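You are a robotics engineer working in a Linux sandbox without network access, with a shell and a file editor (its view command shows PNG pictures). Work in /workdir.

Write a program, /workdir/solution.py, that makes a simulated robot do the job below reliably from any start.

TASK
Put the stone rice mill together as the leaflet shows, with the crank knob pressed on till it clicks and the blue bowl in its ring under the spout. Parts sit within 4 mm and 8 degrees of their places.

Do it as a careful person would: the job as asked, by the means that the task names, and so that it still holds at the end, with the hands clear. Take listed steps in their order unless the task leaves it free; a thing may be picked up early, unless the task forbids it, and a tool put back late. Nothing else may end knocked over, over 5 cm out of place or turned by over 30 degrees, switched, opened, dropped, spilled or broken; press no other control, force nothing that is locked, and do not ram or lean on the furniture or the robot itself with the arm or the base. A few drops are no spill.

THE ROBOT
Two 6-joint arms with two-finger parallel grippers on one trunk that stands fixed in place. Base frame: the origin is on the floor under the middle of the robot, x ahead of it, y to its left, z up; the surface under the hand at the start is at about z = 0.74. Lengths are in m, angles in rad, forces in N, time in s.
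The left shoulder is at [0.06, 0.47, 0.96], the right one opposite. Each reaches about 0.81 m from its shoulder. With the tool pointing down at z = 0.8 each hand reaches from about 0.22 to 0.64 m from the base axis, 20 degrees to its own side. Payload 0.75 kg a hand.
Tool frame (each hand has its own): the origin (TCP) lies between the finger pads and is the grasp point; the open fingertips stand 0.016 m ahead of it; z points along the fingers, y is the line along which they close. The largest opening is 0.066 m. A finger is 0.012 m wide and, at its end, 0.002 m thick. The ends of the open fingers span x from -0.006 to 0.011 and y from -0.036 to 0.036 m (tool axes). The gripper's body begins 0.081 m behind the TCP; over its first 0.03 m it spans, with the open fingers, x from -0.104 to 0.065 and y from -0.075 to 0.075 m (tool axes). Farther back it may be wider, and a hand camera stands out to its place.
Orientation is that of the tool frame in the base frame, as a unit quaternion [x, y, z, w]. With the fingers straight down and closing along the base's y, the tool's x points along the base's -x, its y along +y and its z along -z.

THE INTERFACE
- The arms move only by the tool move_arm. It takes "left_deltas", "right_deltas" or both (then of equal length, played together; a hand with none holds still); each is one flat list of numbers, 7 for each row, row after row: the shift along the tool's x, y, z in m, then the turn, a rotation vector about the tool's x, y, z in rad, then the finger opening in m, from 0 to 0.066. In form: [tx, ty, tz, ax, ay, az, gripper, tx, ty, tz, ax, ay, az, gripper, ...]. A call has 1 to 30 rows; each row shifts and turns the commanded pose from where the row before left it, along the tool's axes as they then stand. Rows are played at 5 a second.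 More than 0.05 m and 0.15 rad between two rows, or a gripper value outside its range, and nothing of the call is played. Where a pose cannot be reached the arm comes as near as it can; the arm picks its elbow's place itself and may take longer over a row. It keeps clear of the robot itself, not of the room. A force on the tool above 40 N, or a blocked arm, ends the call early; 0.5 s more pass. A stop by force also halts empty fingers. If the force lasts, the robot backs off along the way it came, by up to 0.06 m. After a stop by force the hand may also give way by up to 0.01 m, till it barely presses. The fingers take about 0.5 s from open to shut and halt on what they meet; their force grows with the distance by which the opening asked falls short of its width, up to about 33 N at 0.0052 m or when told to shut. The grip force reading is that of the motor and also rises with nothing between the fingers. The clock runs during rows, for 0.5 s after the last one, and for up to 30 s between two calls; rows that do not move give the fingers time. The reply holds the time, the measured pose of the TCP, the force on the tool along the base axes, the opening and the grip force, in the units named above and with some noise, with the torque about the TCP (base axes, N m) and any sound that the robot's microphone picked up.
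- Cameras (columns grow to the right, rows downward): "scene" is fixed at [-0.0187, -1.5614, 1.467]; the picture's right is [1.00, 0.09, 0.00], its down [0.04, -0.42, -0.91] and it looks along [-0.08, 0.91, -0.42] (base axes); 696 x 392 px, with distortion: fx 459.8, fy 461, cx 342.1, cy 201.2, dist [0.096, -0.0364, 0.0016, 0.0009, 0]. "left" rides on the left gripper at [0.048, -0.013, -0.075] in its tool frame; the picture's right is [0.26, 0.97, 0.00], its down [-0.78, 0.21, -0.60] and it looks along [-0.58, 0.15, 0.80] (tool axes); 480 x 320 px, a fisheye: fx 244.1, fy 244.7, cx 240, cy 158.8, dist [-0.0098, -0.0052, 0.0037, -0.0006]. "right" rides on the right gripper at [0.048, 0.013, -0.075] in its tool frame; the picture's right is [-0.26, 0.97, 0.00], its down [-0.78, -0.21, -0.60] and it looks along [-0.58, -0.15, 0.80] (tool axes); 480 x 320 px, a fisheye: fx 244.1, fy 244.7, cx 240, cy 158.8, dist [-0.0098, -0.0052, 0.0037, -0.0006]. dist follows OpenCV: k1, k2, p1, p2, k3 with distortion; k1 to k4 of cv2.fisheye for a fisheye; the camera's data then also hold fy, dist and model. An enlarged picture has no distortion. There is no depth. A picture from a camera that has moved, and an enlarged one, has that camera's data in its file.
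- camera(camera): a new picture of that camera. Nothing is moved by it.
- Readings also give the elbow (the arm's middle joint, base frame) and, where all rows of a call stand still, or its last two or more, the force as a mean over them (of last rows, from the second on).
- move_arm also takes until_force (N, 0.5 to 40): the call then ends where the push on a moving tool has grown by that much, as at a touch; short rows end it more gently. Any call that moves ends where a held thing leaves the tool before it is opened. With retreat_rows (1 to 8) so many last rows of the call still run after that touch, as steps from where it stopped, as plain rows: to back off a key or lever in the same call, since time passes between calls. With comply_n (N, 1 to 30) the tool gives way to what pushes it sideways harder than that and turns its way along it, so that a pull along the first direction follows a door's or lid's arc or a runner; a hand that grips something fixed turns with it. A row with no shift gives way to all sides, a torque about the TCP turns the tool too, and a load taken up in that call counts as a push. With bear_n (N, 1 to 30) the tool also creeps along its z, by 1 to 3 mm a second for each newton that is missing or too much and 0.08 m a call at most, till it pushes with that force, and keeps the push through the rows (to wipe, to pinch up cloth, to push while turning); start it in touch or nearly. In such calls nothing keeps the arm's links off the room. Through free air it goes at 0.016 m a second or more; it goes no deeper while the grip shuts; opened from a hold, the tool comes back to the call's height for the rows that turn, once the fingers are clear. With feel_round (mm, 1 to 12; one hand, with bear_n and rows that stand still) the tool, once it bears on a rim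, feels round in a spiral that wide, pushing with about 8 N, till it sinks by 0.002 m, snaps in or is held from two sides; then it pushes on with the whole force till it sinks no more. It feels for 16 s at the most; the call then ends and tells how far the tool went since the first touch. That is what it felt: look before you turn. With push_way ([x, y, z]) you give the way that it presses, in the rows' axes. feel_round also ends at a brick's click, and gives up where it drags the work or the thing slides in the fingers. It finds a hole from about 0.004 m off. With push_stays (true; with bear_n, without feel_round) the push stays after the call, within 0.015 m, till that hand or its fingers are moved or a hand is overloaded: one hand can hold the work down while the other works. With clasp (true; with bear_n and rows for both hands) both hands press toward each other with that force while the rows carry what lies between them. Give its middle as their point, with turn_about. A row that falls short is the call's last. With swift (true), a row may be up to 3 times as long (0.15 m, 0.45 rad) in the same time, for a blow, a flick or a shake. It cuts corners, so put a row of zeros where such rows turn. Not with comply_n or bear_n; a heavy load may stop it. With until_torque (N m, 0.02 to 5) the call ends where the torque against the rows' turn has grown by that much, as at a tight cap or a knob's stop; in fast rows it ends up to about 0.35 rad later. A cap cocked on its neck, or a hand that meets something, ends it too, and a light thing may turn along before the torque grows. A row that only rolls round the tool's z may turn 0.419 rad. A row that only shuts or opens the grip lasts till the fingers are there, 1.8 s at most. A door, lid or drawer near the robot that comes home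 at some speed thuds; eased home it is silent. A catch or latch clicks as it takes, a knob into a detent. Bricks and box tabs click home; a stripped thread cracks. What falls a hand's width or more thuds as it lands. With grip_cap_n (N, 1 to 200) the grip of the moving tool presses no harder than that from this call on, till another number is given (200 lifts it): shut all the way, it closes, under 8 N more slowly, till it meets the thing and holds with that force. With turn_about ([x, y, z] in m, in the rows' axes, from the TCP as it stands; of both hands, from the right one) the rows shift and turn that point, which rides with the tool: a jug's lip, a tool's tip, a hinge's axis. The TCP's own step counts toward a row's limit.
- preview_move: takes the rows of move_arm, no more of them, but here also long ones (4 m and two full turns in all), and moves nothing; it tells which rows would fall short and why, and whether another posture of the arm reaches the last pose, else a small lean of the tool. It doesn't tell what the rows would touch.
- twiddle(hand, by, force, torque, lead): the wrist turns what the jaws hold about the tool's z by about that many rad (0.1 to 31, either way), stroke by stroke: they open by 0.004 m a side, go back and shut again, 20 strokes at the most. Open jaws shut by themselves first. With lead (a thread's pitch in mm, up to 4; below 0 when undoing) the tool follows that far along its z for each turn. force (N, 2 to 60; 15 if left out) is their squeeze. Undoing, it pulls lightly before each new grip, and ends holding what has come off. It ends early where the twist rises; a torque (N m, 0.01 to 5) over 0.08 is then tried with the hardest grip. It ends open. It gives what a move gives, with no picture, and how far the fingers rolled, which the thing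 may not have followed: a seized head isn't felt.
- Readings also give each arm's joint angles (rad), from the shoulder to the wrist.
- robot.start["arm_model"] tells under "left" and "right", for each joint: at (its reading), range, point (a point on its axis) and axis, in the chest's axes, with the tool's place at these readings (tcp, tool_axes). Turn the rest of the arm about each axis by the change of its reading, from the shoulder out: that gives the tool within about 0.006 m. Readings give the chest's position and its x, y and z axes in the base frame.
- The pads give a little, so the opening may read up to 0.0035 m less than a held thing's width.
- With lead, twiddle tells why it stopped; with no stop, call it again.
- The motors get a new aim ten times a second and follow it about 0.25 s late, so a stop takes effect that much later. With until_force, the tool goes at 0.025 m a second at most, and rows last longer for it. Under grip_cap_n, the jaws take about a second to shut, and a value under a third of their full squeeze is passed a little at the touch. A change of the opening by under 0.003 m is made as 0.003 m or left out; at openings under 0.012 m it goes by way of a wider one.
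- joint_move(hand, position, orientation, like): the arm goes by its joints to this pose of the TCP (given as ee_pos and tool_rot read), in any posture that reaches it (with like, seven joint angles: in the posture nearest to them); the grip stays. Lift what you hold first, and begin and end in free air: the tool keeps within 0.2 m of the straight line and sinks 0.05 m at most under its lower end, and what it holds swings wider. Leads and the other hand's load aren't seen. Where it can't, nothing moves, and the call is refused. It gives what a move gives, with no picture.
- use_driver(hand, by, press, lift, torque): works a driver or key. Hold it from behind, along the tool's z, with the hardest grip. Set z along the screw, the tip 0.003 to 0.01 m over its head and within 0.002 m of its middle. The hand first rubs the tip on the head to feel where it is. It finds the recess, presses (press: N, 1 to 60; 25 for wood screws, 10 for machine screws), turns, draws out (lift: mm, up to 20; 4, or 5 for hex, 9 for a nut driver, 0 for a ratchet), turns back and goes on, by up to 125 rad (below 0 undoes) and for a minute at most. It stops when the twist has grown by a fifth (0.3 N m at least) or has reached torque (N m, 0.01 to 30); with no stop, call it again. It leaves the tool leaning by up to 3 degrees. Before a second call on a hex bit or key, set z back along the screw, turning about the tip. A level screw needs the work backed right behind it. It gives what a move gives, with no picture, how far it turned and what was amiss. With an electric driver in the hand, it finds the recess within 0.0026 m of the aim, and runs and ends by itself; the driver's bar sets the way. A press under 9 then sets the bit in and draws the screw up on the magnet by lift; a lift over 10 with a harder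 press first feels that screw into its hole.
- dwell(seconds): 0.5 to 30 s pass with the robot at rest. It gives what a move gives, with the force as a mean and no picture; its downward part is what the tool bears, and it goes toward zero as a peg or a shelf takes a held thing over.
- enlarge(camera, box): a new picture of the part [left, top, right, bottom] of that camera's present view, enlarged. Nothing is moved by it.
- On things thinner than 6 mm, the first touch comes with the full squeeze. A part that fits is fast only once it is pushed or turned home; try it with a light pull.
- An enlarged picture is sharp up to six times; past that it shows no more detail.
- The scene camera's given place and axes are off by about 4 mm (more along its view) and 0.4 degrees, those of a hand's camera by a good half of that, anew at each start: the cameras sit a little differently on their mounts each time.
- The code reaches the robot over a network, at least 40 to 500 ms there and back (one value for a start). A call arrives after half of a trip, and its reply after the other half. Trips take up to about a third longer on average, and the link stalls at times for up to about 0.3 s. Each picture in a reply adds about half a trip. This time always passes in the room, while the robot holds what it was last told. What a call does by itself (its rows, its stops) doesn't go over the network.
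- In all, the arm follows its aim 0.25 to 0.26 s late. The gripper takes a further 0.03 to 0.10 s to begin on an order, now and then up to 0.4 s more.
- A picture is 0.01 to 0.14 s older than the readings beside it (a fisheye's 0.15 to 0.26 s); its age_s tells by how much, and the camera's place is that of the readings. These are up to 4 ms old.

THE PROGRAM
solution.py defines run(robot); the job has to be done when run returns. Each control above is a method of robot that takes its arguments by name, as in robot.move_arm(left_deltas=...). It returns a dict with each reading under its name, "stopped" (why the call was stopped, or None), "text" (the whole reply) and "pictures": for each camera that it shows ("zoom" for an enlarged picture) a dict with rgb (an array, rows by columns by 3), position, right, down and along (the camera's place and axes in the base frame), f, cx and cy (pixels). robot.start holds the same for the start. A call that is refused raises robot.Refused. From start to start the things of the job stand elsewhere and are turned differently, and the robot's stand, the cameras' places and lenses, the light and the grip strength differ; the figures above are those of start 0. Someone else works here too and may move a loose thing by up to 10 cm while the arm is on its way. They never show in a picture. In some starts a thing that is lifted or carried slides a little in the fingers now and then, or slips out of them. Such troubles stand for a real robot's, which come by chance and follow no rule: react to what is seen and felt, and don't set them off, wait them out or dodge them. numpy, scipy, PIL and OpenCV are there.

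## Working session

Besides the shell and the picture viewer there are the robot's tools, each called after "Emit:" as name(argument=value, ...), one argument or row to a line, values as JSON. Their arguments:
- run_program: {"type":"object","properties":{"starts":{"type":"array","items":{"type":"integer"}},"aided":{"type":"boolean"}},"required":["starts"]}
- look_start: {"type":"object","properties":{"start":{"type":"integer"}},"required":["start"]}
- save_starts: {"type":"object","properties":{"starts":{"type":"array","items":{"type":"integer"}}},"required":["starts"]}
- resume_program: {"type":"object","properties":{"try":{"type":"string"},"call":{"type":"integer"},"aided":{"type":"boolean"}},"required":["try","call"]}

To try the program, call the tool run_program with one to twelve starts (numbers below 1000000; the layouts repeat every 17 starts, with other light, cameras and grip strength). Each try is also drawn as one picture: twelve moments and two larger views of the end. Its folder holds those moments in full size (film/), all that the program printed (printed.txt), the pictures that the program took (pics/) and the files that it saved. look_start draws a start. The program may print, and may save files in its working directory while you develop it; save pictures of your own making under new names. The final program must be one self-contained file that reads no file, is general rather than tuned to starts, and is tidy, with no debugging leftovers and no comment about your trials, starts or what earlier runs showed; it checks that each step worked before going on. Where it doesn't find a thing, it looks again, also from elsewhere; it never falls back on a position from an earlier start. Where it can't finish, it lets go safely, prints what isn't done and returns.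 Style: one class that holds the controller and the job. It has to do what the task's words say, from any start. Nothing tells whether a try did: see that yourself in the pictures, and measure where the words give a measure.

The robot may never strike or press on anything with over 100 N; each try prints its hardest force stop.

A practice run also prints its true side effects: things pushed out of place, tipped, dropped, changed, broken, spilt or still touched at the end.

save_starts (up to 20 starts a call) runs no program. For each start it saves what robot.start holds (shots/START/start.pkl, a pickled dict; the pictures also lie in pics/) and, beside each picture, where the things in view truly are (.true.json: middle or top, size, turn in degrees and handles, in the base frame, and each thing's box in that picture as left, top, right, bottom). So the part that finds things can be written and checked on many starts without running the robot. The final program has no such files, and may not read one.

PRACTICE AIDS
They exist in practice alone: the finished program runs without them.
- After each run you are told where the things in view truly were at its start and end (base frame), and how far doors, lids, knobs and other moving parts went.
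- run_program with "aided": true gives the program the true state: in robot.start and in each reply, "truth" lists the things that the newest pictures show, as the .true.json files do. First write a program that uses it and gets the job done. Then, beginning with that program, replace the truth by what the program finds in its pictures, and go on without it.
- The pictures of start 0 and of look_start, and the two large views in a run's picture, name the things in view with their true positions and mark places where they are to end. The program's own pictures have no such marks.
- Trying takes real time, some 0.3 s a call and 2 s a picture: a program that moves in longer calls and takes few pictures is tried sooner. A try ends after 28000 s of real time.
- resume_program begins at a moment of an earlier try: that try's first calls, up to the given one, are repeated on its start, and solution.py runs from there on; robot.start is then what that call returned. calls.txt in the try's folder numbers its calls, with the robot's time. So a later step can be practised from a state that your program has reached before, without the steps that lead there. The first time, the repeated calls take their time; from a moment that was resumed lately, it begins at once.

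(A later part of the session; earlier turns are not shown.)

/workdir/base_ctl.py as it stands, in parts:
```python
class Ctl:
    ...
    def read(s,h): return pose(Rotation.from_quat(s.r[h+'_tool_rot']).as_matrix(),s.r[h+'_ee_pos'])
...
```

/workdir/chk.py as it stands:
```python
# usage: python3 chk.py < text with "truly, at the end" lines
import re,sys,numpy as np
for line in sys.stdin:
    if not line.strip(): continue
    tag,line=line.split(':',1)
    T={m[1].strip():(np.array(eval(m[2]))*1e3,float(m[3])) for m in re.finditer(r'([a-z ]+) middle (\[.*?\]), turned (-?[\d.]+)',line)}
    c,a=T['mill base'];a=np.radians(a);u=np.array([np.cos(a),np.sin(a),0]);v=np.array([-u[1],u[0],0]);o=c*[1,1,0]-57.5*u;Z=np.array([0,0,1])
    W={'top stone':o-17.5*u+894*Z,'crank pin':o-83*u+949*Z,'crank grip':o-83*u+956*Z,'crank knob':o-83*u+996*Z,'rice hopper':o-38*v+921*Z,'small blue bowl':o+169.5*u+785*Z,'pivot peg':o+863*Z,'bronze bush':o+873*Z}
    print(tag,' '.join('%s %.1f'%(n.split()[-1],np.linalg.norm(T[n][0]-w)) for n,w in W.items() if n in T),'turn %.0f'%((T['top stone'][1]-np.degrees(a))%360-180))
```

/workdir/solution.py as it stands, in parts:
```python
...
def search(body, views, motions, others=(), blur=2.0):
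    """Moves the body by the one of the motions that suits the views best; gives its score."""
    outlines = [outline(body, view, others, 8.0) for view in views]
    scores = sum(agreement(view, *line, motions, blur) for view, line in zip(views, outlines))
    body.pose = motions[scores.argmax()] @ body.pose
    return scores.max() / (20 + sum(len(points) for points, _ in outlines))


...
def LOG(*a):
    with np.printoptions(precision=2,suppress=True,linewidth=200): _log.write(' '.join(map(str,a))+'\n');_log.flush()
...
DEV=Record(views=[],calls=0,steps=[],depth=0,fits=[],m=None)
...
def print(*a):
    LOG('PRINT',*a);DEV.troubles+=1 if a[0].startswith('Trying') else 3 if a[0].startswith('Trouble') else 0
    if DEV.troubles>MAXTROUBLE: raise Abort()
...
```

```bash
cd /workdir; n=$(grep -n "out of reach" runs/068_start310/log.txt | head -1 | cut -d: -f1); sed -n "$((n-16)),$((n+32))p" runs/068_start310/log.txt | cut -c1-150; grep -l "robot's body" runs/0[3-6]*/log.txt; sed -n '/^def strain/,/^def route/p' src/e_planning.py | head -60
```

```text
    s706 err [-0.2 -1.8  1.9] [-0.3  0.1  0.6] aim [4.7 0.6 4.7] F [-4.  0.  4.]
  approached c706 [ 1.4 -1.1  1.9]
    press
    s707 err [-0.4 -1.5 -0.7] [-0.3  0.2  0.7] aim [4.5 0.9 4.1] F [-2. -0.  4.]
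    s708 err [-0.1 -1.8  0.2] [-0.3  0.2  0.8] aim [4.7 0.6 3. ] F [-3.  1.  6.]
    s709 err [-0.2 -2.   0.7] [-0.4  0.2  0.8] aim [4.6 0.4 1.4] F [-6. -0.  8.]
    s710 err [-0.5 -1.9  1.2] [-0.5  0.2  0.9] aim [ 4.2  0.6 -0.2] F [-8. -0. 12.]
  pressed c710 to -1.2
  fingers 712 66.0 -> 66.0  0N
    rose 67 of 62
SNAP 713 
    review#121 hopper 0.59 [ 312.  -102.4  774.1] t74 y159
PLAN hopper left cost 3.5 38^ seat t=931 cpu 2.1
  refresh#122 hopper 1.00 [ 314.  -103.9  772.5] t74 y159 cpu 0.7
    s722 err [  1.2  -0.5 -50.4] [ 0.2 -0.6 -0.2] aim [ 4.4 -1.5  8.1] F [-5.  0.  4.]
    s723 err [  0.6  -0.5 -45.3] [ 0.2 -0.3 -0.2] aim [ 4.7 -2.   4.1] F [-5.  1.  4.]
  TEXT left hand out of reach, approached as far as the arm can: row 1 (row 1: the arm would meet the robot's body; short by 0.009 m and 0.0 rad)
    s724 err [  0.5  -0.6 -45.2] [ 0.2 -0.3 -0.2] aim [ 4.9 -2.6 -4.8] F [-5.  1.  4.]
  TEXT left hand out of reach, approached as far as the arm can: row 1 (row 1: the arm would meet the robot's body; short by 0.009 m and 0.0 rad)
    s725 err [  0.5  -0.6 -45.1] [ 0.2 -0.3 -0.2] aim [  5.   -3.2 -13.9] F [-4.  0.  3.]
  RAISE approach the left hand met something on its way
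PRINT Trouble: the left hand met something on its way.
    rose 71 of 50
SNAP 729 
    review#123 hopper 0.63 [ 311.8 -102.5  773.9] t74 y157
PLAN hopper left cost 3.6 39 seat t=956 cpu 2.1
  refresh#124 hopper 1.00 [ 314.1 -102.2  772.7] t74 y159 cpu 0.8
    s733 err [  2.4  -1.  -47.4] [-0.2 -1.  -0.5] aim [ 7.1 -2.3  9.5] F [-15.   2.   3.]
    s734 err [ -2.1   0.2 -41.4] [ 0.1  0.1 -0.1] aim [ 4.2 -1.9  6.4] F [-5.  1.  4.]
    s735 err [ -2.8   0.  -34.9] [-0.   0.5 -0.2] aim [ 2.1 -2.   3.9] F [ 3. -1.  4.]
    s736 err [ -1.    0.7 -25.4] [0.2 0.3 0.1] aim [ 1.9 -1.4  4.4] F [ 1. -1.  4.]
    s737 err [  0.4  -0.  -17. ] [0.1 0.3 0.2] aim [ 2.5 -1.6  3.8] F [ 3. -1.  4.]
    s738 err [ 3.3  0.1 -7.2] [ 0.1 -0.8  0.2] aim [ 5.8 -1.5  7.6] F [-15.   3.   4.]
    s739 err [ 2.6 -0.7 -4.2] [-0.1 -0.6 -0. ] aim [ 7.4 -2.3  9.1] F [-15.   3.   5.]
    s740 err [ 0.2 -0.3 -3.2] [-0.2  0.1  0.4] aim [ 6.7 -2.4  8.6] F [-13.   2.   5.]
    s741 err [-0.3  0.1 -1.3] [0.  0.1 0.3] aim [ 6.4 -2.2  8.9] F [-15.   3.   5.]
    s742 err [-0.7  0.7 -0.3] [0.1 0.2 0.4] aim [ 5.8 -1.5  8.4] F [-11.   2.   5.]
  approached c742 [ 0.4  0.9 -0.3]
  fingers 743 0.0 -> 54.2  33N
    rose 32 of 30
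 insert 744 35^ [-0.92  0.66  1.08  0.61  1.5   1.38]
  carried c745 [ 1.3 -1.1  2.9] [-0.91  0.65  0.95  0.6   1.63  1.48]
  watch 2 0.30
  load#125 c749 hopper 0.86 slid [-0.3  1.2  0.5] [-0.3  0.2 -0.2] tilt 0.6 | tgt 0.80/359 [ 0.1 -0.8  0. ] rel [-1.1  1.6 31.9] cpu 0.4
    s750 err [ -1.2  -0.4 -15.5] [ 0.   0.1 -0.3] aim [-0.2 -0.5  3.5] F [ 1. -1.  4.]
    s751 err [-0.  -0.7 -9.9] [-0.1  0.  -0.5] aim [ 0.1 -1.   3.9] F [ 4. -1.  4.]
    s752 err [ 0.1 -0.7 -8. ] [-0.1  0.  -0.5] aim [ 0.2 -1.4  3.3] F [ 4. -1.  3.]
    s753 err [-0.  -0.8 -5.9] [-0.1  0.  -0.5] aim [ 0.2 -1.9  3.9] F [ 2. -2.  5.]
    s754 err [-0.8 -0.1 -3.9] [ 0.1  0.1 -0.5] aim [-0.5 -1.9  4.4] F [ 4. -2.  4.]
runs/068_start310/log.txt
def strain(hand, poses):
    """Cost of the arm's posture at each pose; infinite out of reach."""
    q = joints(hand, poses)
    cost = 0.3 * abs(q[..., 3]) + 0.15 * abs(q[..., 5]) + 6 * np.maximum(0.95 - q[..., 2], 0) ** 2
    return np.where(joint_room(q) > 0, cost + 3 * np.maximum(0.25 - joint_room(q), 0), np.inf)


def viewpoints(hand, target, options):
    """Tool poses that look at the target, for rows of (distance, bearing, elevation, roll).

    The bearing counts from the way from the shoulder to the target.
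    """
    reach, bearing, elevation, roll = np.transpose(options)
    line = spin(Z, heading(target - SHOULDER[hand]) + bearing) @ spin(Y, np.pi / 2 + elevation) @ spin(Z, roll)
    return shift(target) @ line @ shift(-np.multiply.outer(reach, Z)) @ turn_onto(SIGHT, Z) @ shift(-CAMERA)


def straight(start, end, step=5 * MM):
    """Poses along a straight line, without the first."""
    motion = gap(start, end)
    count = int(max(norm(motion[3:]) / step, norm(motion[:3]) / (5 * step))) + 1
    return twist(np.outer(np.arange(1, count + 1) / count, motion), origin(start)) @ start


def sweep(hand, start, end):
    """Poses along which the joints turn evenly while the tool's height changes evenly."""
    a, b = joints(hand, start), joints(hand, end)
    count = int(max(abs(b - a).max() / 0.06, norm(origin(end) - origin(start)) / 0.012)) + 1
    shares = np.arange(1, count + 1)[:, None] / count
    poses = forward(hand, a + shares * (b - a))
    level = poses.copy()
    level[:, 2, 3] = start[2, 3] + shares[:, 0] * (end[2, 3] - start[2, 3])
    return level if joint_room(joints(hand, level)).min() > -0.1 else poses


def raised(hand, T, height, drawn_in=0.0):
    """The pose lifted to a height and drawn toward the shoulder, further if reach demands it."""
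    inward = unit((SHOULDER[hand] - origin(T)) * [1, 1, 0])
    poses = shift(max(height - T[2, 3], 0) * Z + np.outer(drawn_in + np.arange(0, 0.2, 0.005), inward)) @ T
    return poses[np.argmax(joint_room(joints(hand, poses)) > 0)]


def hoisted(hand, path):
    """The path changed for a load that the shoulder can hold but not lift.

    The load stays level and swings outward on the elbow wherever the shoulder would have to rise.
    """
    level = turn_onto(rotate(path, path[0, 2, :3]), Z) @ shift(-origin(path)) @ path
    wrist = origin(path) - HAND_LENGTH * path[:, :3, 2] - SHOULDER[hand]
    wrist[:, 2] += HAND_LENGTH * (path[:, 2, 2] - level[:, 2, 2])
    shoulder = joints(hand, path)[:, 1]
    elbow = rotate(spin(Y, np.maximum.accumulate(np.minimum(shoulder, max(shoulder[[0, -1]])))), UPPER_ARM)
    reach = elbow[:, 0] + np.sqrt(np.maximum(FOREARM ** 2 - (wrist[:, 2] - elbow[:, 2]) ** 2, 0))
    wrist[:, :2] *= (reach / norm(wrist[:, :2]))[:, None]
    return shift(SHOULDER[hand] + wrist) @ level @ shift(HAND_LENGTH * Z)


def route(hand, start, end, opening, bodies, part=None):
```

```bash
cd /workdir; sed -n '/^def best_hold/,/^def bar_pokes/p' src/e_planning.py | head -120; grep -c "met something" runs/0[4-6]*/log.txt | grep -v ":0"
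```

```text
def best_hold(hand, part, place, grasp, bodies):
    """The cheapest clear way to hold the part by the grasp at the place: its cost, tool pose and opening."""
    poses = place.poses @ grasp
    costs, least_cramp = posture_cost(hand, poses, place)
    best = Record(cost=np.inf)
    for i, (extra, charge) in product(np.argsort(costs), ((24 * MM, 0.0), (12 * MM, 0.2))):
        if costs[i] + least_cramp[i] + charge < best.cost - 0.05:
            opening = min(part.grasps.width + extra, WIDE_OPEN)
            way = shift(np.outer([0, 0.012, 0.03], Z)) @ poses[i]
            room = clearance(hand, way, opening, [*bodies, changed(part, pose=place.poses[i])], limit=6 * MM).min()
            cost = costs[i] + max(cramp(room), least_cramp[i]) + charge
            if cost < best.cost:
                best = Record(cost=cost, hand=hand, tool=poses[i], pose=place.poses[i], opening=opening)
    return best


def resting_place(part, pose, cost=0.0, dragged=False):
    return Record(poses=pose @ part.likenesses, costs=cost, lift=0.05, seat=False, dragged=dragged,
                  floor=apply(pose, part.skin)[:, 2].min())


def free_places(part, board, bodies):
    """Ways to set the part down on the board, at a few roomy spots within reach."""
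    spots = apply(board.pose, grid(span(0.37, 0.015), span(0.14, 0.015), [0]))
    blockers = [changed(body, shape=HOLDERS) if body is board else body for body in bodies]
    room = distance(blockers, spots + np.array([[[0, 0, 0.01]], [[0, 0, 0.05]]]), 0.13).min(0)
    worth = np.minimum(room, part.shape[0].radius + 0.05)
    anchors = [(0.3, 0), (0.33, 0.13), (0.33, -0.13), (0.42, 0.33), (0.42, -0.33), (0.5, 0.2), (0.5, -0.2)]
    anchors += [middle_of(part)[:2]]
    places = []
    for spot in spots[list({(worth - 0.4 * norm(spots[:, :2] - anchor)).argmax() for anchor in anchors})]:
        for rest in part.rests:
            lying = abs(rest[2, 2]) < 0.7
            for yaw in np.arange(0, 360, 20) * DEG if lying or not part.round else [0.0]:
                pose = shift(spot) @ spin(Z, yaw) @ rest
                gap_left = distance(blockers, apply(pose, part.skin) + 0.02 * Z * [[[0]], [[1]]], 0.02).min()
                if gap_left > 8 * MM:
                    places.append(resting_place(part, pose, 1.5 * lying + 40 * (0.02 - gap_left)))
    return places


def drag_places(part, bodies):
    """Ways to turn a heavy part where it rests, and to draw it toward an arm, without lifting it."""
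    spot = origin(part.pose)
    inward = min(((shoulder - spot) * [1, 1, 0] for shoulder in SHOULDER.values()), key=norm)
    places = []
    for pull, yaw in product((0, 0.04, 0.08, 0.12), span(100, 20) * DEG):
        pose = twist(np.r_[yaw * Z, pull * unit(inward)], spot) @ part.pose
        points = apply(straight(part.pose, pose, 0.03), part.skin) + 8 * MM * Z
        if supported(origin(pose), bodies) and distance(bodies, points, 0.01).min() > 5 * MM:
            places.append(resting_place(part, pose, 4 * pull + 0.2 * abs(yaw), dragged=True))
    return places


def can_hoist(part, leg, bodies):
    """Whether there is a way for a heavy part along the leg."""
    hand, load = leg.take.hand, changed(part, in_hand=inverse(leg.take.tool) @ leg.take.pose)
    start = hoisted(hand, shift(np.outer([0, 0.012], Z)) @ leg.take.tool)[1]
    end = shift(leg.place.lift * Z) @ leg.leave.tool
    return leg.place.dragged or route(hand, start, end, part.grasps.width, bodies, load) is not None


def plan_carry(part, places, bodies):
    """First leg of the cheapest chain of carries from the first place to a seat: how to take the part and leave it.

    The chain is sought with costs that leave out the obstacles, which are then looked at only along it.
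    """
    grasps, (seats, dragged) = part.grasps.poses, np.array([(place.seat, place.dragged) for place in places]).T
    holds, extra = list(product(HANDS, grasps)), np.tile(part.grasps.costs, 2)
    table = extra + [np.concatenate([sum(posture_cost(hand, place.poses @ grasps[:, None], place)).min(1)
                                     for hand in HANDS]) for place in places]
    taking, bringing = (np.array([np.concatenate([joints(hand, shift(up * place.lift * Z) @ place.poses[0] @ grasps)[:, 1]
                                                  for hand in HANDS]) for place in places]) for up in (0, 1))
    spots, checked = np.array([origin(place.poses[0]) for place in places]), {}
    while True:
        reached, chains = np.r_[0, np.full(len(places) - 1, np.inf)], [[] for _ in places]
        pending = ~seats
        while pending.any() and reached[pending].min() + CARRY_COST + table[seats].min() < reached[seats].min():
            source = np.where(pending, reached, np.inf).argmin()
            pending[source] = False
            usable = np.flatnonzero(table[source] < np.inf)
            totals = reached[source] + CARRY_COST + table[source, usable] + table[:, usable]
            if part.weight:  # the shoulder may only sink while it bears the part
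                totals[np.where(dragged[:, None], source > 0, bringing[:, usable] < taking[source, usable] + 0.02)] = np.inf
            for p in np.flatnonzero(totals.min(1, initial=np.inf) < reached):
                k = usable[totals[p].argmin()]
                reached[p], chains[p] = totals[p].min(), chains[source] + [(source, k), (p, k)]
        end = np.where(seats, reached, np.inf).argmin()
        chain = chains[end]
        unchecked = [link for link in chain if link not in checked]
        if not chain:
            return None
        if not unchecked:
            legs = [Record(cost=reached[end], take=checked[a], leave=checked[b], place=places[b[0]])
                    for a, b in zip(chain[::2], chain[1::2])]
            blocked = [i for i, leg in enumerate(legs) if part.weight and not can_hoist(part, leg, bodies)]
            if not blocked:
                return legs[0]
            p, k = chain[max(1, 2 * blocked[0])]
            table[np.ix_(norm(spots - spots[p]) < 0.01, [hand == holds[k][0] for hand, _ in holds])] += np.inf
        for p, k in unchecked:
            checked[p, k] = best_hold(holds[k][0], part, places[p], holds[k][1], bodies)
            table[p, k] = checked[p, k].cost + extra[k]


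def pokes(tip):
    """Tool poses of all leans that put the shut fingertips at the point."""
    bearing, tilt, roll = grid(np.arange(0, 360, 15), np.arange(0, 60, 5), [0, 90, -90]).T * DEG
    return shift(tip) @ spin(Z, bearing) @ spin(Y, np.pi - tilt) @ spin(Z, roll) @ shift([-2 * MM, 0, -FINGER_TIP])


def top_pokes(point):
    """Tool poses that put the lowest edge of the shut fingertips on the point."""
    poses = pokes(point)
    return poses @ shift(np.outer(np.clip(poses[:, 2, 0] / 0.1, -1, 1) * 5.5 * MM, X))


def bar_pokes(sign):
runs/045_start172/log.txt:2
runs/046_start203/log.txt:2
runs/047_start217/log.txt:4
runs/063_start258/log.txt:2
runs/066_start304/log.txt:4
runs/068_start310/log.txt:2
```

```bash
cd /workdir; export OMP_NUM_THREADS=1; cat src/*.py > solution.py; cp solution.py final_069.py; cp -r src src_c13b; python3 - <<'E'
import ast,re
s=open('solution.py').read();t=ast.parse(s)
print(len(s.split('\n')),'lines; longest',max(map(len,s.split('\n'))),'classes',[n.name for n in t.body if isinstance(n,ast.ClassDef)])
names=[n.name for n in ast.walk(t) if isinstance(n,ast.FunctionDef)]+[x.id for n in t.body if isinstance(n,ast.Assign) for tg in n.targets for x in ast.walk(tg) if isinstance(x,ast.Name)]
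print('unused',[n for n in names if len(re.findall(r'\b'+n+r'\b',s))<2])
print(re.findall(r'\bopen\(|pickle|truth|LOG|DEV|import \w+',s))
print([l.strip() for l in s.split('\n') if re.search(r'(#|""").*\b(start \d|trial|earlier run|tried|seed)',l)])
E
```

```text
1939 lines; longest 127 classes ['MillAssembler']
unused ['__init__']
['import re', 'import partial', 'import product', 'import SimpleNamespace', 'import cv2', 'import numpy', 'import least_squares', 'import ConvexHull', 'import Rotation']
[]
```

Emit:
run_program(
  starts=[318,319,320,322,323,324,325,326,327,328,329,330],
)

```text
start 318: the program ran to its end; ended at 1195 s after 1070 calls; force stops 0; side effects: none; picture: runs/069_start318/film.png
truly, at the start (base frame, m): mill base middle [0.544, -0.107, 0.808], turned -90.0 degrees; pivot peg middle [0.521, -0.371, 0.775], turned 101.0 degrees; bronze bush middle [0.394, -0.113, 0.761], turned 50.0 degrees; top stone middle [0.579, 0.213, 0.782], turned -34.0 degrees; crank pin middle [0.327, -0.363, 0.797], turned 124.0 degrees; crank grip middle [0.424, 0.116, 0.779], turned 86.0 degrees; rice hopper middle [0.677, -0.343, 0.785], turned 106.0 degrees; small blue bowl middle [0.353, -0.25, 0.773], turned 126.0 degrees; crank knob middle [0.437, 0.241, 0.762], turned 150.0 degrees; mill board middle [0.504, -0.079, 0.753], turned -90.0 degrees
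truly, at the end (base frame, m): mill base middle [0.546, -0.106, 0.808], turned -90.0 degrees; bronze bush middle [0.547, -0.049, 0.873], turned -106.0 degrees; top stone middle [0.548, -0.032, 0.894], turned 92.0 degrees; crank pin middle [0.546, 0.033, 0.949], turned 168.0 degrees; crank grip middle [0.546, 0.033, 0.956], turned -7.0 degrees; rice hopper middle [0.51, -0.05, 0.921], turned 135.0 degrees; small blue bowl middle [0.545, -0.218, 0.785], turned 123.0 degrees; crank knob middle [0.546, 0.033, 0.996], turned 32.0 degrees
The mill is put together.

start 319: the program ran to its end; ended at 960 s after 787 calls; force stops 1, the hardest at 40 N; side effects: none; picture: runs/069_start319/film.png
truly, at the start (base frame, m): mill base middle [0.541, 0.001, 0.808], turned -90.0 degrees; pivot peg middle [0.377, -0.421, 0.748], turned -175.0 degrees; bronze bush middle [0.46, -0.361, 0.761], turned 29.0 degrees; top stone middle [0.507, 0.321, 0.782], turned -76.0 degrees; crank pin middle [0.469, -0.293, 0.797], turned 65.0 degrees; crank grip middle [0.406, 0.192, 0.779], turned -109.0 degrees; rice hopper middle [0.701, -0.304, 0.773], turned -114.0 degrees; small blue bowl middle [0.324, 0.05, 0.773], turned -146.0 degrees; crank knob middle [0.328, 0.38, 0.762], turned -33.0 degrees; mill board middle [0.501, 0.028, 0.753], turned -90.0 degrees
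truly, at the end (base frame, m): mill base middle [0.541, 0.001, 0.808], turned -90.0 degrees; pivot peg middle [0.542, 0.058, 0.863], turned -124.0 degrees; bronze bush middle [0.542, 0.058, 0.873], turned 48.0 degrees; top stone middle [0.543, 0.076, 0.894], turned 92.0 degrees; crank pin middle [0.541, 0.141, 0.949], turned 111.0 degrees; crank grip middle [0.541, 0.14, 0.956], turned -137.0 degrees; rice hopper middle [0.505, 0.057, 0.921], turned -97.0 degrees; small blue bowl middle [0.541, -0.11, 0.785], turned -178.0 degrees; crank knob middle [0.541, 0.141, 0.996], turned 73.0 degrees
Trying again: the left arm was stopped: stopped in row 30 (left hand): the force on the tool passed its limit at 40 N (the readings are from after the stop); the commanded pose is now the measured one.
The mill is put together.

start 320: the program ran to its end; ended at 1035 s after 784 calls; force stops 0; side effects: none; picture: runs/069_start320/film.png
truly, at the start (base frame, m): mill base middle [0.591, 0.001, 0.808], turned -90.0 degrees; pivot peg middle [0.395, -0.364, 0.775], turned -23.0 degrees; bronze bush middle [0.391, -0.126, 0.761], turned 107.0 degrees; top stone middle [0.612, 0.316, 0.782], turned -75.0 degrees; crank pin middle [0.568, -0.23, 0.797], turned 180.0 degrees; crank grip middle [0.488, 0.213, 0.779], turned 42.0 degrees; rice hopper middle [0.729, -0.29, 0.785], turned -84.0 degrees; small blue bowl middle [0.393, -0.022, 0.773], turned 131.0 degrees; crank knob middle [0.46, 0.341, 0.762], turned 100.0 degrees; mill board middle [0.551, 0.028, 0.753], turned -90.0 degrees
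truly, at the end (base frame, m): mill base middle [0.592, 0.0, 0.808], turned -90.0 degrees; pivot peg middle [0.592, 0.057, 0.863], turned 56.0 degrees; bronze bush middle [0.593, 0.057, 0.873], turned 112.0 degrees; top stone middle [0.593, 0.074, 0.894], turned 91.0 degrees; crank grip middle [0.593, 0.14, 0.956], turned 132.0 degrees; rice hopper middle [0.555, 0.056, 0.921], turned -44.0 degrees; small blue bowl middle [0.591, -0.111, 0.785], turned 90.0 degrees; crank knob middle [0.593, 0.14, 0.996], turned -34.0 degrees
The mill is put together.

start 322: the program ran to its end; ended at 1020 s after 771 calls; force stops 0; side effects: none; picture: runs/069_start322/film.png
truly, at the start (base frame, m): mill base middle [0.546, -0.073, 0.808], turned -89.0 degrees; pivot peg middle [0.538, -0.348, 0.775], turned 172.0 degrees; bronze bush middle [0.492, -0.304, 0.761], turned -12.0 degrees; top stone middle [0.566, 0.245, 0.782], turned -28.0 degrees; crank pin middle [0.366, -0.412, 0.797], turned -8.0 degrees; crank grip middle [0.417, 0.216, 0.779], turned 101.0 degrees; rice hopper middle [0.715, -0.294, 0.773], turned 26.0 degrees; small blue bowl middle [0.371, -0.274, 0.773], turned 16.0 degrees; crank knob middle [0.403, 0.332, 0.762], turned 54.0 degrees; mill board middle [0.506, -0.046, 0.753], turned -89.0 degrees
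truly, at the end (base frame, m): mill base middle [0.547, -0.073, 0.808], turned -89.0 degrees; pivot peg middle [0.546, -0.016, 0.864], turned -77.0 degrees; bronze bush middle [0.547, -0.016, 0.873], turned -106.0 degrees; top stone middle [0.547, 0.001, 0.894], turned 92.0 degrees; crank pin middle [0.545, 0.066, 0.949], turned 40.0 degrees; crank grip middle [0.546, 0.066, 0.956], turned -137.0 degrees; rice hopper middle [0.51, -0.018, 0.921], turned 58.0 degrees; small blue bowl middle [0.549, -0.185, 0.785], turned 33.0 degrees; crank knob middle [0.545, 0.066, 0.996], turned 141.0 degrees
Trouble: the left arm was stopped: stopped in row 13 (left hand): the held thing left the tool; the commanded pose is now the measured one.
The mill is put together.

start 323: the program ran to its end; ended at 846 s after 675 calls; force stops 0; side effects: none; picture: runs/069_start323/film.png
truly, at the start (base frame, m): mill base middle [0.482, -0.097, 0.808], turned -89.0 degrees; pivot peg middle [0.476, -0.524, 0.748], turned -7.0 degrees; bronze bush middle [0.401, -0.327, 0.761], turned -45.0 degrees; top stone middle [0.43, 0.173, 0.782], turned 87.0 degrees; crank pin middle [0.274, -0.318, 0.797], turned 160.0 degrees; crank grip middle [0.323, 0.091, 0.779], turned -126.0 degrees; rice hopper middle [0.516, -0.376, 0.785], turned 49.0 degrees; small blue bowl middle [0.304, -0.102, 0.773], turned -178.0 degrees; crank knob middle [0.311, 0.319, 0.762], turned 133.0 degrees; mill board middle [0.441, -0.071, 0.753], turned -89.0 degrees
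truly, at the end (base frame, m): mill base middle [0.482, -0.097, 0.808], turned -89.0 degrees; bronze bush middle [0.482, -0.041, 0.873], turned -98.0 degrees; top stone middle [0.482, -0.023, 0.894], turned 92.0 degrees; crank pin middle [0.48, 0.042, 0.949], turned -106.0 degrees; crank grip middle [0.481, 0.042, 0.956], turned 111.0 degrees; rice hopper middle [0.444, -0.042, 0.921], turned 80.0 degrees; small blue bowl middle [0.485, -0.21, 0.785], turned 175.0 degrees; crank knob middle [0.48, 0.042, 0.996], turned 15.0 degrees
The mill is put together.

start 324: the program ran to its end; ended at 1025 s after 665 calls; force stops 0; side effects: none; picture: runs/069_start324/film.png
truly, at the start (base frame, m): mill base middle [0.487, -0.098, 0.808], turned -91.0 degrees; pivot peg middle [0.289, -0.532, 0.748], turned -174.0 degrees; bronze bush middle [0.455, -0.376, 0.761], turned -82.0 degrees; top stone middle [0.498, 0.247, 0.782], turned 74.0 degrees; crank pin middle [0.268, -0.451, 0.797], turned 9.0 degrees; crank grip middle [0.38, 0.11, 0.779], turned 147.0 degrees; rice hopper middle [0.605, -0.324, 0.785], turned 81.0 degrees; small blue bowl middle [0.309, -0.052, 0.773], turned -179.0 degrees; crank knob middle [0.358, 0.279, 0.762], turned -154.0 degrees; mill board middle [0.448, -0.07, 0.753], turned -91.0 degrees
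truly, at the end (base frame, m): mill base middle [0.488, -0.098, 0.808], turned -91.0 degrees; bronze bush middle [0.49, -0.041, 0.873], turned -42.0 degrees; top stone middle [0.491, -0.024, 0.894], turned 90.0 degrees; crank grip middle [0.492, 0.041, 0.956], turned -109.0 degrees; rice hopper middle [0.452, -0.041, 0.921], turned 110.0 degrees; small blue bowl middle [0.486, -0.21, 0.785], turned -180.0 degrees; crank knob middle [0.491, 0.041, 0.996], turned 72.0 degrees
The mill is put together.

start 325: the program ran to its end; ended at 1157 s after 769 calls; force stops 0; side effects: none; picture: runs/069_start325/film.png
truly, at the start (base frame, m): mill base middle [0.525, 0.074, 0.808], turned -164.0 degrees; pivot peg middle [0.561, -0.366, 0.748], turned 178.0 degrees; bronze bush middle [0.478, -0.249, 0.761], turned -91.0 degrees; top stone middle [0.657, 0.38, 0.782], turned 62.0 degrees; crank pin middle [0.363, -0.3, 0.785], turned -140.0 degrees; crank grip middle [0.497, 0.267, 0.779], turned -14.0 degrees; rice hopper middle [0.698, -0.18, 0.785], turned -126.0 degrees; small blue bowl middle [0.396, -0.168, 0.774], turned -104.0 degrees; crank knob middle [0.49, 0.457, 0.762], turned -13.0 degrees; mill board middle [0.551, 0.078, 0.753], turned -90.0 degrees
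truly, at the end (base frame, m): mill base middle [0.525, 0.074, 0.808], turned -164.0 degrees; bronze bush middle [0.58, 0.09, 0.873], turned -46.0 degrees; top stone middle [0.596, 0.094, 0.894], turned 16.0 degrees; crank pin middle [0.659, 0.112, 0.949], turned -109.0 degrees; crank grip middle [0.659, 0.111, 0.956], turned 61.0 degrees; rice hopper middle [0.568, 0.128, 0.921], turned -49.0 degrees; small blue bowl middle [0.416, 0.043, 0.785], turned -98.0 degrees; crank knob middle [0.659, 0.112, 0.996], turned 63.0 degrees
The mill is put together.

start 326: the program ran to its end; ended at 1206 s after 875 calls; force stops 0; side effects: none; picture: runs/069_start326/film.png
truly, at the start (base frame, m): mill base middle [0.534, -0.09, 0.808], turned -92.0 degrees; pivot peg middle [0.491, -0.275, 0.775], turned -26.0 degrees; bronze bush middle [0.401, -0.401, 0.761], turned -110.0 degrees; top stone middle [0.499, 0.164, 0.782], turned -11.0 degrees; crank pin middle [0.429, -0.294, 0.797], turned -77.0 degrees; crank grip middle [0.351, 0.154, 0.779], turned 26.0 degrees; rice hopper middle [0.578, -0.344, 0.785], turned -124.0 degrees; small blue bowl middle [0.343, -0.172, 0.773], turned -121.0 degrees; crank knob middle [0.332, 0.227, 0.762], turned -29.0 degrees; mill board middle [0.495, -0.061, 0.753], turned -92.0 degrees
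truly, at the end (base frame, m): mill base middle [0.535, -0.089, 0.808], turned -92.0 degrees; pivot peg middle [0.538, -0.031, 0.865], turned 77.0 degrees; bronze bush middle [0.538, -0.031, 0.873], turned 48.0 degrees; top stone middle [0.539, -0.013, 0.894], turned 90.0 degrees; crank pin middle [0.54, 0.052, 0.949], turned -36.0 degrees; crank grip middle [0.54, 0.052, 0.956], turned -97.0 degrees; rice hopper middle [0.501, -0.03, 0.921], turned -97.0 degrees; small blue bowl middle [0.529, -0.201, 0.785], turned -133.0 degrees; crank knob middle [0.54, 0.052, 0.996], turned -152.0 degrees
The mill is put together.

start 327: the program ran to its end; ended at 1180 s after 856 calls; force stops 0; side effects: none; picture: runs/069_start327/film.png
truly, at the start (base frame, m): mill base middle [0.492, 0.074, 0.808], turned -91.0 degrees; pivot peg middle [0.366, -0.223, 0.775], turned 30.0 degrees; bronze bush middle [0.299, -0.254, 0.761], turned 115.0 degrees; top stone middle [0.546, 0.342, 0.782], turned -83.0 degrees; crank pin middle [0.376, -0.279, 0.797], turned 21.0 degrees; crank grip middle [0.322, 0.176, 0.779], turned 125.0 degrees; rice hopper middle [0.659, -0.24, 0.761], turned 86.0 degrees; small blue bowl middle [0.323, -0.001, 0.773], turned 96.0 degrees; crank knob middle [0.303, 0.113, 0.762], turned -76.0 degrees; mill board middle [0.452, 0.103, 0.753], turned -91.0 degrees
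truly, at the end (base frame, m): mill base middle [0.492, 0.074, 0.808], turned -91.0 degrees; pivot peg middle [0.493, 0.132, 0.863], turned 57.0 degrees; bronze bush middle [0.493, 0.133, 0.873], turned 158.0 degrees; top stone middle [0.494, 0.15, 0.894], turned 90.0 degrees; crank pin middle [0.494, 0.215, 0.949], turned 79.0 degrees; crank grip middle [0.493, 0.215, 0.956], turned 139.0 degrees; rice hopper middle [0.455, 0.133, 0.921], turned 156.0 degrees; small blue bowl middle [0.491, -0.038, 0.785], turned 89.0 degrees; crank knob middle [0.494, 0.215, 0.996], turned -46.0 degrees; purple puto pack middle [0.446, -0.585, 0.762], turned 3.0 degrees
The mill is put together.

start 328: the program ran to its end; ended at 942 s after 818 calls; force stops 0; side effects: none; picture: runs/069_start328/film.png
truly, at the start (base frame, m): mill base middle [0.54, -0.031, 0.808], turned -89.0 degrees; pivot peg middle [0.374, -0.383, 0.775], turned 169.0 degrees; bronze bush middle [0.445, -0.448, 0.753], turned 0.0 degrees; top stone middle [0.587, 0.281, 0.782], turned -32.0 degrees; crank pin middle [0.429, -0.24, 0.797], turned 19.0 degrees; crank grip middle [0.354, 0.256, 0.779], turned 15.0 degrees; rice hopper middle [0.56, -0.368, 0.785], turned 117.0 degrees; small blue bowl middle [0.339, -0.065, 0.773], turned 115.0 degrees; crank knob middle [0.327, 0.128, 0.762], turned -54.0 degrees; mill board middle [0.5, -0.004, 0.753], turned -89.0 degrees
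truly, at the end (base frame, m): mill base middle [0.541, -0.031, 0.808], turned -89.0 degrees; pivot peg middle [0.539, 0.027, 0.863], turned -55.0 degrees; bronze bush middle [0.539, 0.027, 0.873], turned -108.0 degrees; top stone middle [0.538, 0.045, 0.894], turned 89.0 degrees; crank pin middle [0.539, 0.11, 0.949], turned 58.0 degrees; crank grip middle [0.539, 0.111, 0.956], turned 119.0 degrees; rice hopper middle [0.499, 0.028, 0.921], turned -107.0 degrees; small blue bowl middle [0.544, -0.143, 0.785], turned 98.0 degrees; crank knob middle [0.539, 0.11, 0.996], turned -174.0 degrees
The mill is put together.

start 329: the program ran to its end; ended at 1084 s after 776 calls; force stops 0; side effects: none; picture: runs/069_start329/film.png
truly, at the start (base frame, m): mill base middle [0.533, 0.054, 0.808], turned -89.0 degrees; pivot peg middle [0.349, 0.104, 0.775], turned 2.0 degrees; bronze bush middle [0.543, -0.186, 0.761], turned 163.0 degrees; top stone middle [0.562, 0.378, 0.782], turned -98.0 degrees; crank pin middle [0.417, -0.325, 0.797], turned -3.0 degrees; crank grip middle [0.423, 0.376, 0.779], turned 95.0 degrees; rice hopper middle [0.692, -0.184, 0.773], turned 109.0 degrees; small blue bowl middle [0.337, 0.005, 0.773], turned -2.0 degrees; crank knob middle [0.429, 0.435, 0.762], turned -15.0 degrees; mill board middle [0.492, 0.08, 0.753], turned -89.0 degrees
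truly, at the end (base frame, m): mill base middle [0.533, 0.053, 0.808], turned -89.0 degrees; pivot peg middle [0.532, 0.111, 0.863], turned 9.0 degrees; top stone middle [0.532, 0.128, 0.894], turned 91.0 degrees; crank pin middle [0.53, 0.194, 0.949], turned 59.0 degrees; crank grip middle [0.53, 0.193, 0.956], turned 32.0 degrees; rice hopper middle [0.493, 0.11, 0.921], turned 156.0 degrees; small blue bowl middle [0.537, -0.058, 0.785], turned -42.0 degrees; crank knob middle [0.53, 0.194, 0.996], turned 3.0 degrees; purple puto pack middle [0.496, -0.635, 0.762], turned 3.0 degrees
The mill is put together.

start 330: the program ran to its end; ended at 1132 s after 911 calls; force stops 0; side effects: none; picture: runs/069_start330/film.png
truly, at the start (base frame, m): mill base middle [0.586, 0.006, 0.808], turned -93.0 degrees; pivot peg middle [0.389, -0.24, 0.775], turned -138.0 degrees; bronze bush middle [0.588, -0.386, 0.761], turned -54.0 degrees; top stone middle [0.638, 0.265, 0.782], turned 167.0 degrees; crank pin middle [0.422, -0.387, 0.785], turned 12.0 degrees; crank grip middle [0.46, 0.185, 0.779], turned 20.0 degrees; rice hopper middle [0.663, -0.26, 0.785], turned -167.0 degrees; small blue bowl middle [0.393, -0.101, 0.773], turned 146.0 degrees; crank knob middle [0.472, 0.358, 0.762], turned -93.0 degrees; mill board middle [0.548, 0.036, 0.753], turned -93.0 degrees
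truly, at the end (base frame, m): mill base middle [0.587, 0.006, 0.808], turned -93.0 degrees; pivot peg middle [0.591, 0.063, 0.863], turned -60.0 degrees; top stone middle [0.593, 0.081, 0.894], turned 88.0 degrees; crank pin middle [0.596, 0.147, 0.949], turned 111.0 degrees; crank grip middle [0.596, 0.146, 0.956], turned 108.0 degrees; rice hopper middle [0.554, 0.065, 0.921], turned -124.0 degrees; small blue bowl middle [0.581, -0.105, 0.785], turned 99.0 degrees; crank knob middle [0.596, 0.147, 0.996], turned 6.0 degrees
The mill is put together.
```

```bash
cd /workdir; export OMP_NUM_THREADS=1; python3 chk.py <<'E'
318: mill base middle [0.546, -0.106, 0.808], turned -90.0 degrees; bronze bush middle [0.547, -0.049, 0.873], turned -106.0 degrees; top stone middle [0.548, -0.032, 0.894], turned 92.0 degrees; crank pin middle [0.546, 0.033, 0.949], turned 168.0 degrees; crank grip middle [0.546, 0.033, 0.956], turned -7.0 degrees; rice hopper middle [0.51, -0.05, 0.921], turned 135.0 degrees; small blue bowl middle [0.545, -0.218, 0.785], turned 123.0 degrees; crank knob middle [0.546, 0.033, 0.996], turned 32.0 degrees
319: mill base middle [0.541, 0.001, 0.808], turned -90.0 degrees; pivot peg middle [0.542, 0.058, 0.863], turned -124.0 degrees; bronze bush middle [0.542, 0.058, 0.873], turned 48.0 degrees; top stone middle [0.543, 0.076, 0.894], turned 92.0 degrees; crank pin middle [0.541, 0.141, 0.949], turned 111.0 degrees; crank grip middle [0.541, 0.14, 0.956], turned -137.0 degrees; rice hopper middle [0.505, 0.057, 0.921], turned -97.0 degrees; small blue bowl middle [0.541, -0.11, 0.785], turned -178.0 degrees; crank knob middle [0.541, 0.141, 0.996], turned 73.0 degrees
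320: mill base middle [0.592, 0.0, 0.808], turned -90.0 degrees; pivot peg middle [0.592, 0.057, 0.863], turned 56.0 degrees; bronze bush middle [0.593, 0.057, 0.873], turned 112.0 degrees; top stone middle [0.593, 0.074, 0.894], turned 91.0 degrees; crank grip middle [0.593, 0.14, 0.956], turned 132.0 degrees; rice hopper middle [0.555, 0.056, 0.921], turned -44.0 degrees; small blue bowl middle [0.591, -0.111, 0.785], turned 90.0 degrees; crank knob middle [0.593, 0.14, 0.996], turned -34.0 degrees
322: mill base middle [0.547, -0.073, 0.808], turned -89.0 degrees; pivot peg middle [0.546, -0.016, 0.864], turned -77.0 degrees; bronze bush middle [0.547, -0.016, 0.873], turned -106.0 degrees; top stone middle [0.547, 0.001, 0.894], turned 92.0 degrees; crank pin middle [0.545, 0.066, 0.949], turned 40.0 degrees; crank grip middle [0.546, 0.066, 0.956], turned -137.0 degrees; rice hopper middle [0.51, -0.018, 0.921], turned 58.0 degrees; small blue bowl middle [0.549, -0.185, 0.785], turned 33.0 degrees; crank knob middle [0.545, 0.066, 0.996], turned 141.0 degrees
323: mill base middle [0.482, -0.097, 0.808], turned -89.0 degrees; bronze bush middle [0.482, -0.041, 0.873], turned -98.0 degrees; top stone middle [0.482, -0.023, 0.894], turned 92.0 degrees; crank pin middle [0.48, 0.042, 0.949], turned -106.0 degrees; crank grip middle [0.481, 0.042, 0.956], turned 111.0 degrees; rice hopper middle [0.444, -0.042, 0.921], turned 80.0 degrees; small blue bowl middle [0.485, -0.21, 0.785], turned 175.0 degrees; crank knob middle [0.48, 0.042, 0.996], turned 15.0 degrees
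324: mill base middle [0.488, -0.098, 0.808], turned -91.0 degrees; bronze bush middle [0.49, -0.041, 0.873], turned -42.0 degrees; top stone middle [0.491, -0.024, 0.894], turned 90.0 degrees; crank grip middle [0.492, 0.041, 0.956], turned -109.0 degrees; rice hopper middle [0.452, -0.041, 0.921], turned 110.0 degrees; small blue bowl middle [0.486, -0.21, 0.785], turned -180.0 degrees; crank knob middle [0.491, 0.041, 0.996], turned 72.0 degrees
325: mill base middle [0.525, 0.074, 0.808], turned -164.0 degrees; bronze bush middle [0.58, 0.09, 0.873], turned -46.0 degrees; top stone middle [0.596, 0.094, 0.894], turned 16.0 degrees; crank pin middle [0.659, 0.112, 0.949], turned -109.0 degrees; crank grip middle [0.659, 0.111, 0.956], turned 61.0 degrees; rice hopper middle [0.568, 0.128, 0.921], turned -49.0 degrees; small blue bowl middle [0.416, 0.043, 0.785], turned -98.0 degrees; crank knob middle [0.659, 0.112, 0.996], turned 63.0 degrees
326: mill base middle [0.535, -0.089, 0.808], turned -92.0 degrees; pivot peg middle [0.538, -0.031, 0.865], turned 77.0 degrees; bronze bush middle [0.538, -0.031, 0.873], turned 48.0 degrees; top stone middle [0.539, -0.013, 0.894], turned 90.0 degrees; crank pin middle [0.54, 0.052, 0.949], turned -36.0 degrees; crank grip middle [0.54, 0.052, 0.956], turned -97.0 degrees; rice hopper middle [0.501, -0.03, 0.921], turned -97.0 degrees; small blue bowl middle [0.529, -0.201, 0.785], turned -133.0 degrees; crank knob middle [0.54, 0.052, 0.996], turned -152.0 degrees
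327: mill base middle [0.492, 0.074, 0.808], turned -91.0 degrees; pivot peg middle [0.493, 0.132, 0.863], turned 57.0 degrees; bronze bush middle [0.493, 0.133, 0.873], turned 158.0 degrees; top stone middle [0.494, 0.15, 0.894], turned 90.0 degrees; crank pin middle [0.494, 0.215, 0.949], turned 79.0 degrees; crank grip middle [0.493, 0.215, 0.956], turned 139.0 degrees; rice hopper middle [0.455, 0.133, 0.921], turned 156.0 degrees; small blue bowl middle [0.491, -0.038, 0.785], turned 89.0 degrees; crank knob middle [0.494, 0.215, 0.996], turned -46.0 degrees
328: mill base middle [0.541, -0.031, 0.808], turned -89.0 degrees; pivot peg middle [0.539, 0.027, 0.863], turned -55.0 degrees; bronze bush middle [0.539, 0.027, 0.873], turned -108.0 degrees; top stone middle [0.538, 0.045, 0.894], turned 89.0 degrees; crank pin middle [0.539, 0.11, 0.949], turned 58.0 degrees; crank grip middle [0.539, 0.111, 0.956], turned 119.0 degrees; rice hopper middle [0.499, 0.028, 0.921], turned -107.0 degrees; small blue bowl middle [0.544, -0.143, 0.785], turned 98.0 degrees; crank knob middle [0.539, 0.11, 0.996], turned -174.0 degrees
329: mill base middle [0.533, 0.053, 0.808], turned -89.0 degrees; pivot peg middle [0.532, 0.111, 0.863], turned 9.0 degrees; top stone middle [0.532, 0.128, 0.894], turned 91.0 degrees; crank pin middle [0.53, 0.194, 0.949], turned 59.0 degrees; crank grip middle [0.53, 0.193, 0.956], turned 32.0 degrees; rice hopper middle [0.493, 0.11, 0.921], turned 156.0 degrees; small blue bowl middle [0.537, -0.058, 0.785], turned -42.0 degrees; crank knob middle [0.53, 0.194, 0.996], turned 3.0 degrees
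330: mill base middle [0.587, 0.006, 0.808], turned -93.0 degrees; pivot peg middle [0.591, 0.063, 0.863], turned -60.0 degrees; top stone middle [0.593, 0.081, 0.894], turned 88.0 degrees; crank pin middle [0.596, 0.147, 0.949], turned 111.0 degrees; crank grip middle [0.596, 0.146, 0.956], turned 108.0 degrees; rice hopper middle [0.554, 0.065, 0.921], turned -124.0 degrees; small blue bowl middle [0.581, -0.105, 0.785], turned 99.0 degrees; crank knob middle [0.596, 0.147, 0.996], turned 6.0 degrees
E
ls runs/069_start319 runs/069_start319/film | head -30; grep -n -i "limit\|left the tool" runs/069_start319/calls.txt runs/069_start322/calls.txt | cut -c1-220 | head; cmp solution.py final_069.py && echo same
```

```text
318 stone 2.2 pin 1.5 grip 1.5 knob 1.5 hopper 2.5 bowl 1.0 bush 1.1 turn 2
319 stone 2.0 pin 0.5 grip 1.5 knob 0.5 hopper 2.5 bowl 1.0 peg 1.1 bush 1.1 turn 2
320 stone 1.4 grip 1.1 knob 1.1 hopper 1.8 bowl 1.4 peg 0.5 bush 1.1 turn 1
322 stone 1.6 pin 1.5 grip 2.1 knob 1.5 hopper 2.7 bowl 0.0 peg 1.1 bush 1.1 turn 1
323 stone 1.6 pin 1.5 grip 2.1 knob 1.5 hopper 2.1 bowl 1.5 bush 1.8 turn 1
324 stone 2.0 grip 2.1 knob 1.6 hopper 1.5 bowl 0.0 bush 1.1 turn 1
325 stone 1.3 pin 1.3 grip 2.0 knob 1.3 hopper 2.4 bowl 1.3 bush 0.3 turn 0
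326 stone 1.7 pin 0.6 grip 0.6 knob 0.6 hopper 2.0 bowl 2.1 peg 2.3 bush 1.1 turn 2
327 stone 1.2 pin 0.7 grip 1.5 knob 0.7 hopper 0.8 bowl 1.0 peg 0.5 bush 1.5 turn 1
328 stone 2.0 pin 0.7 grip 1.6 knob 0.7 hopper 3.7 bowl 1.0 peg 1.1 bush 1.1 turn -2
329 stone 0.3 pin 0.8 grip 0.7 knob 0.8 hopper 1.0 bowl 2.3 peg 0.5 turn 0
330 stone 2.1 pin 1.8 grip 1.7 knob 1.8 hopper 2.0 bowl 0.9 peg 1.1 turn 1
runs/069_start319:
calls.txt
film
film.png
pics
printed.txt
solution.py

runs/069_start319/film:
00_0s.png
01_42s.png
02_94s.png
03_120s.png
04_171s.png
05_237s.png
06_324s.png
07_447s.png
08_614s.png
09_717s.png
10_839s.png
11_960s.png
same
```

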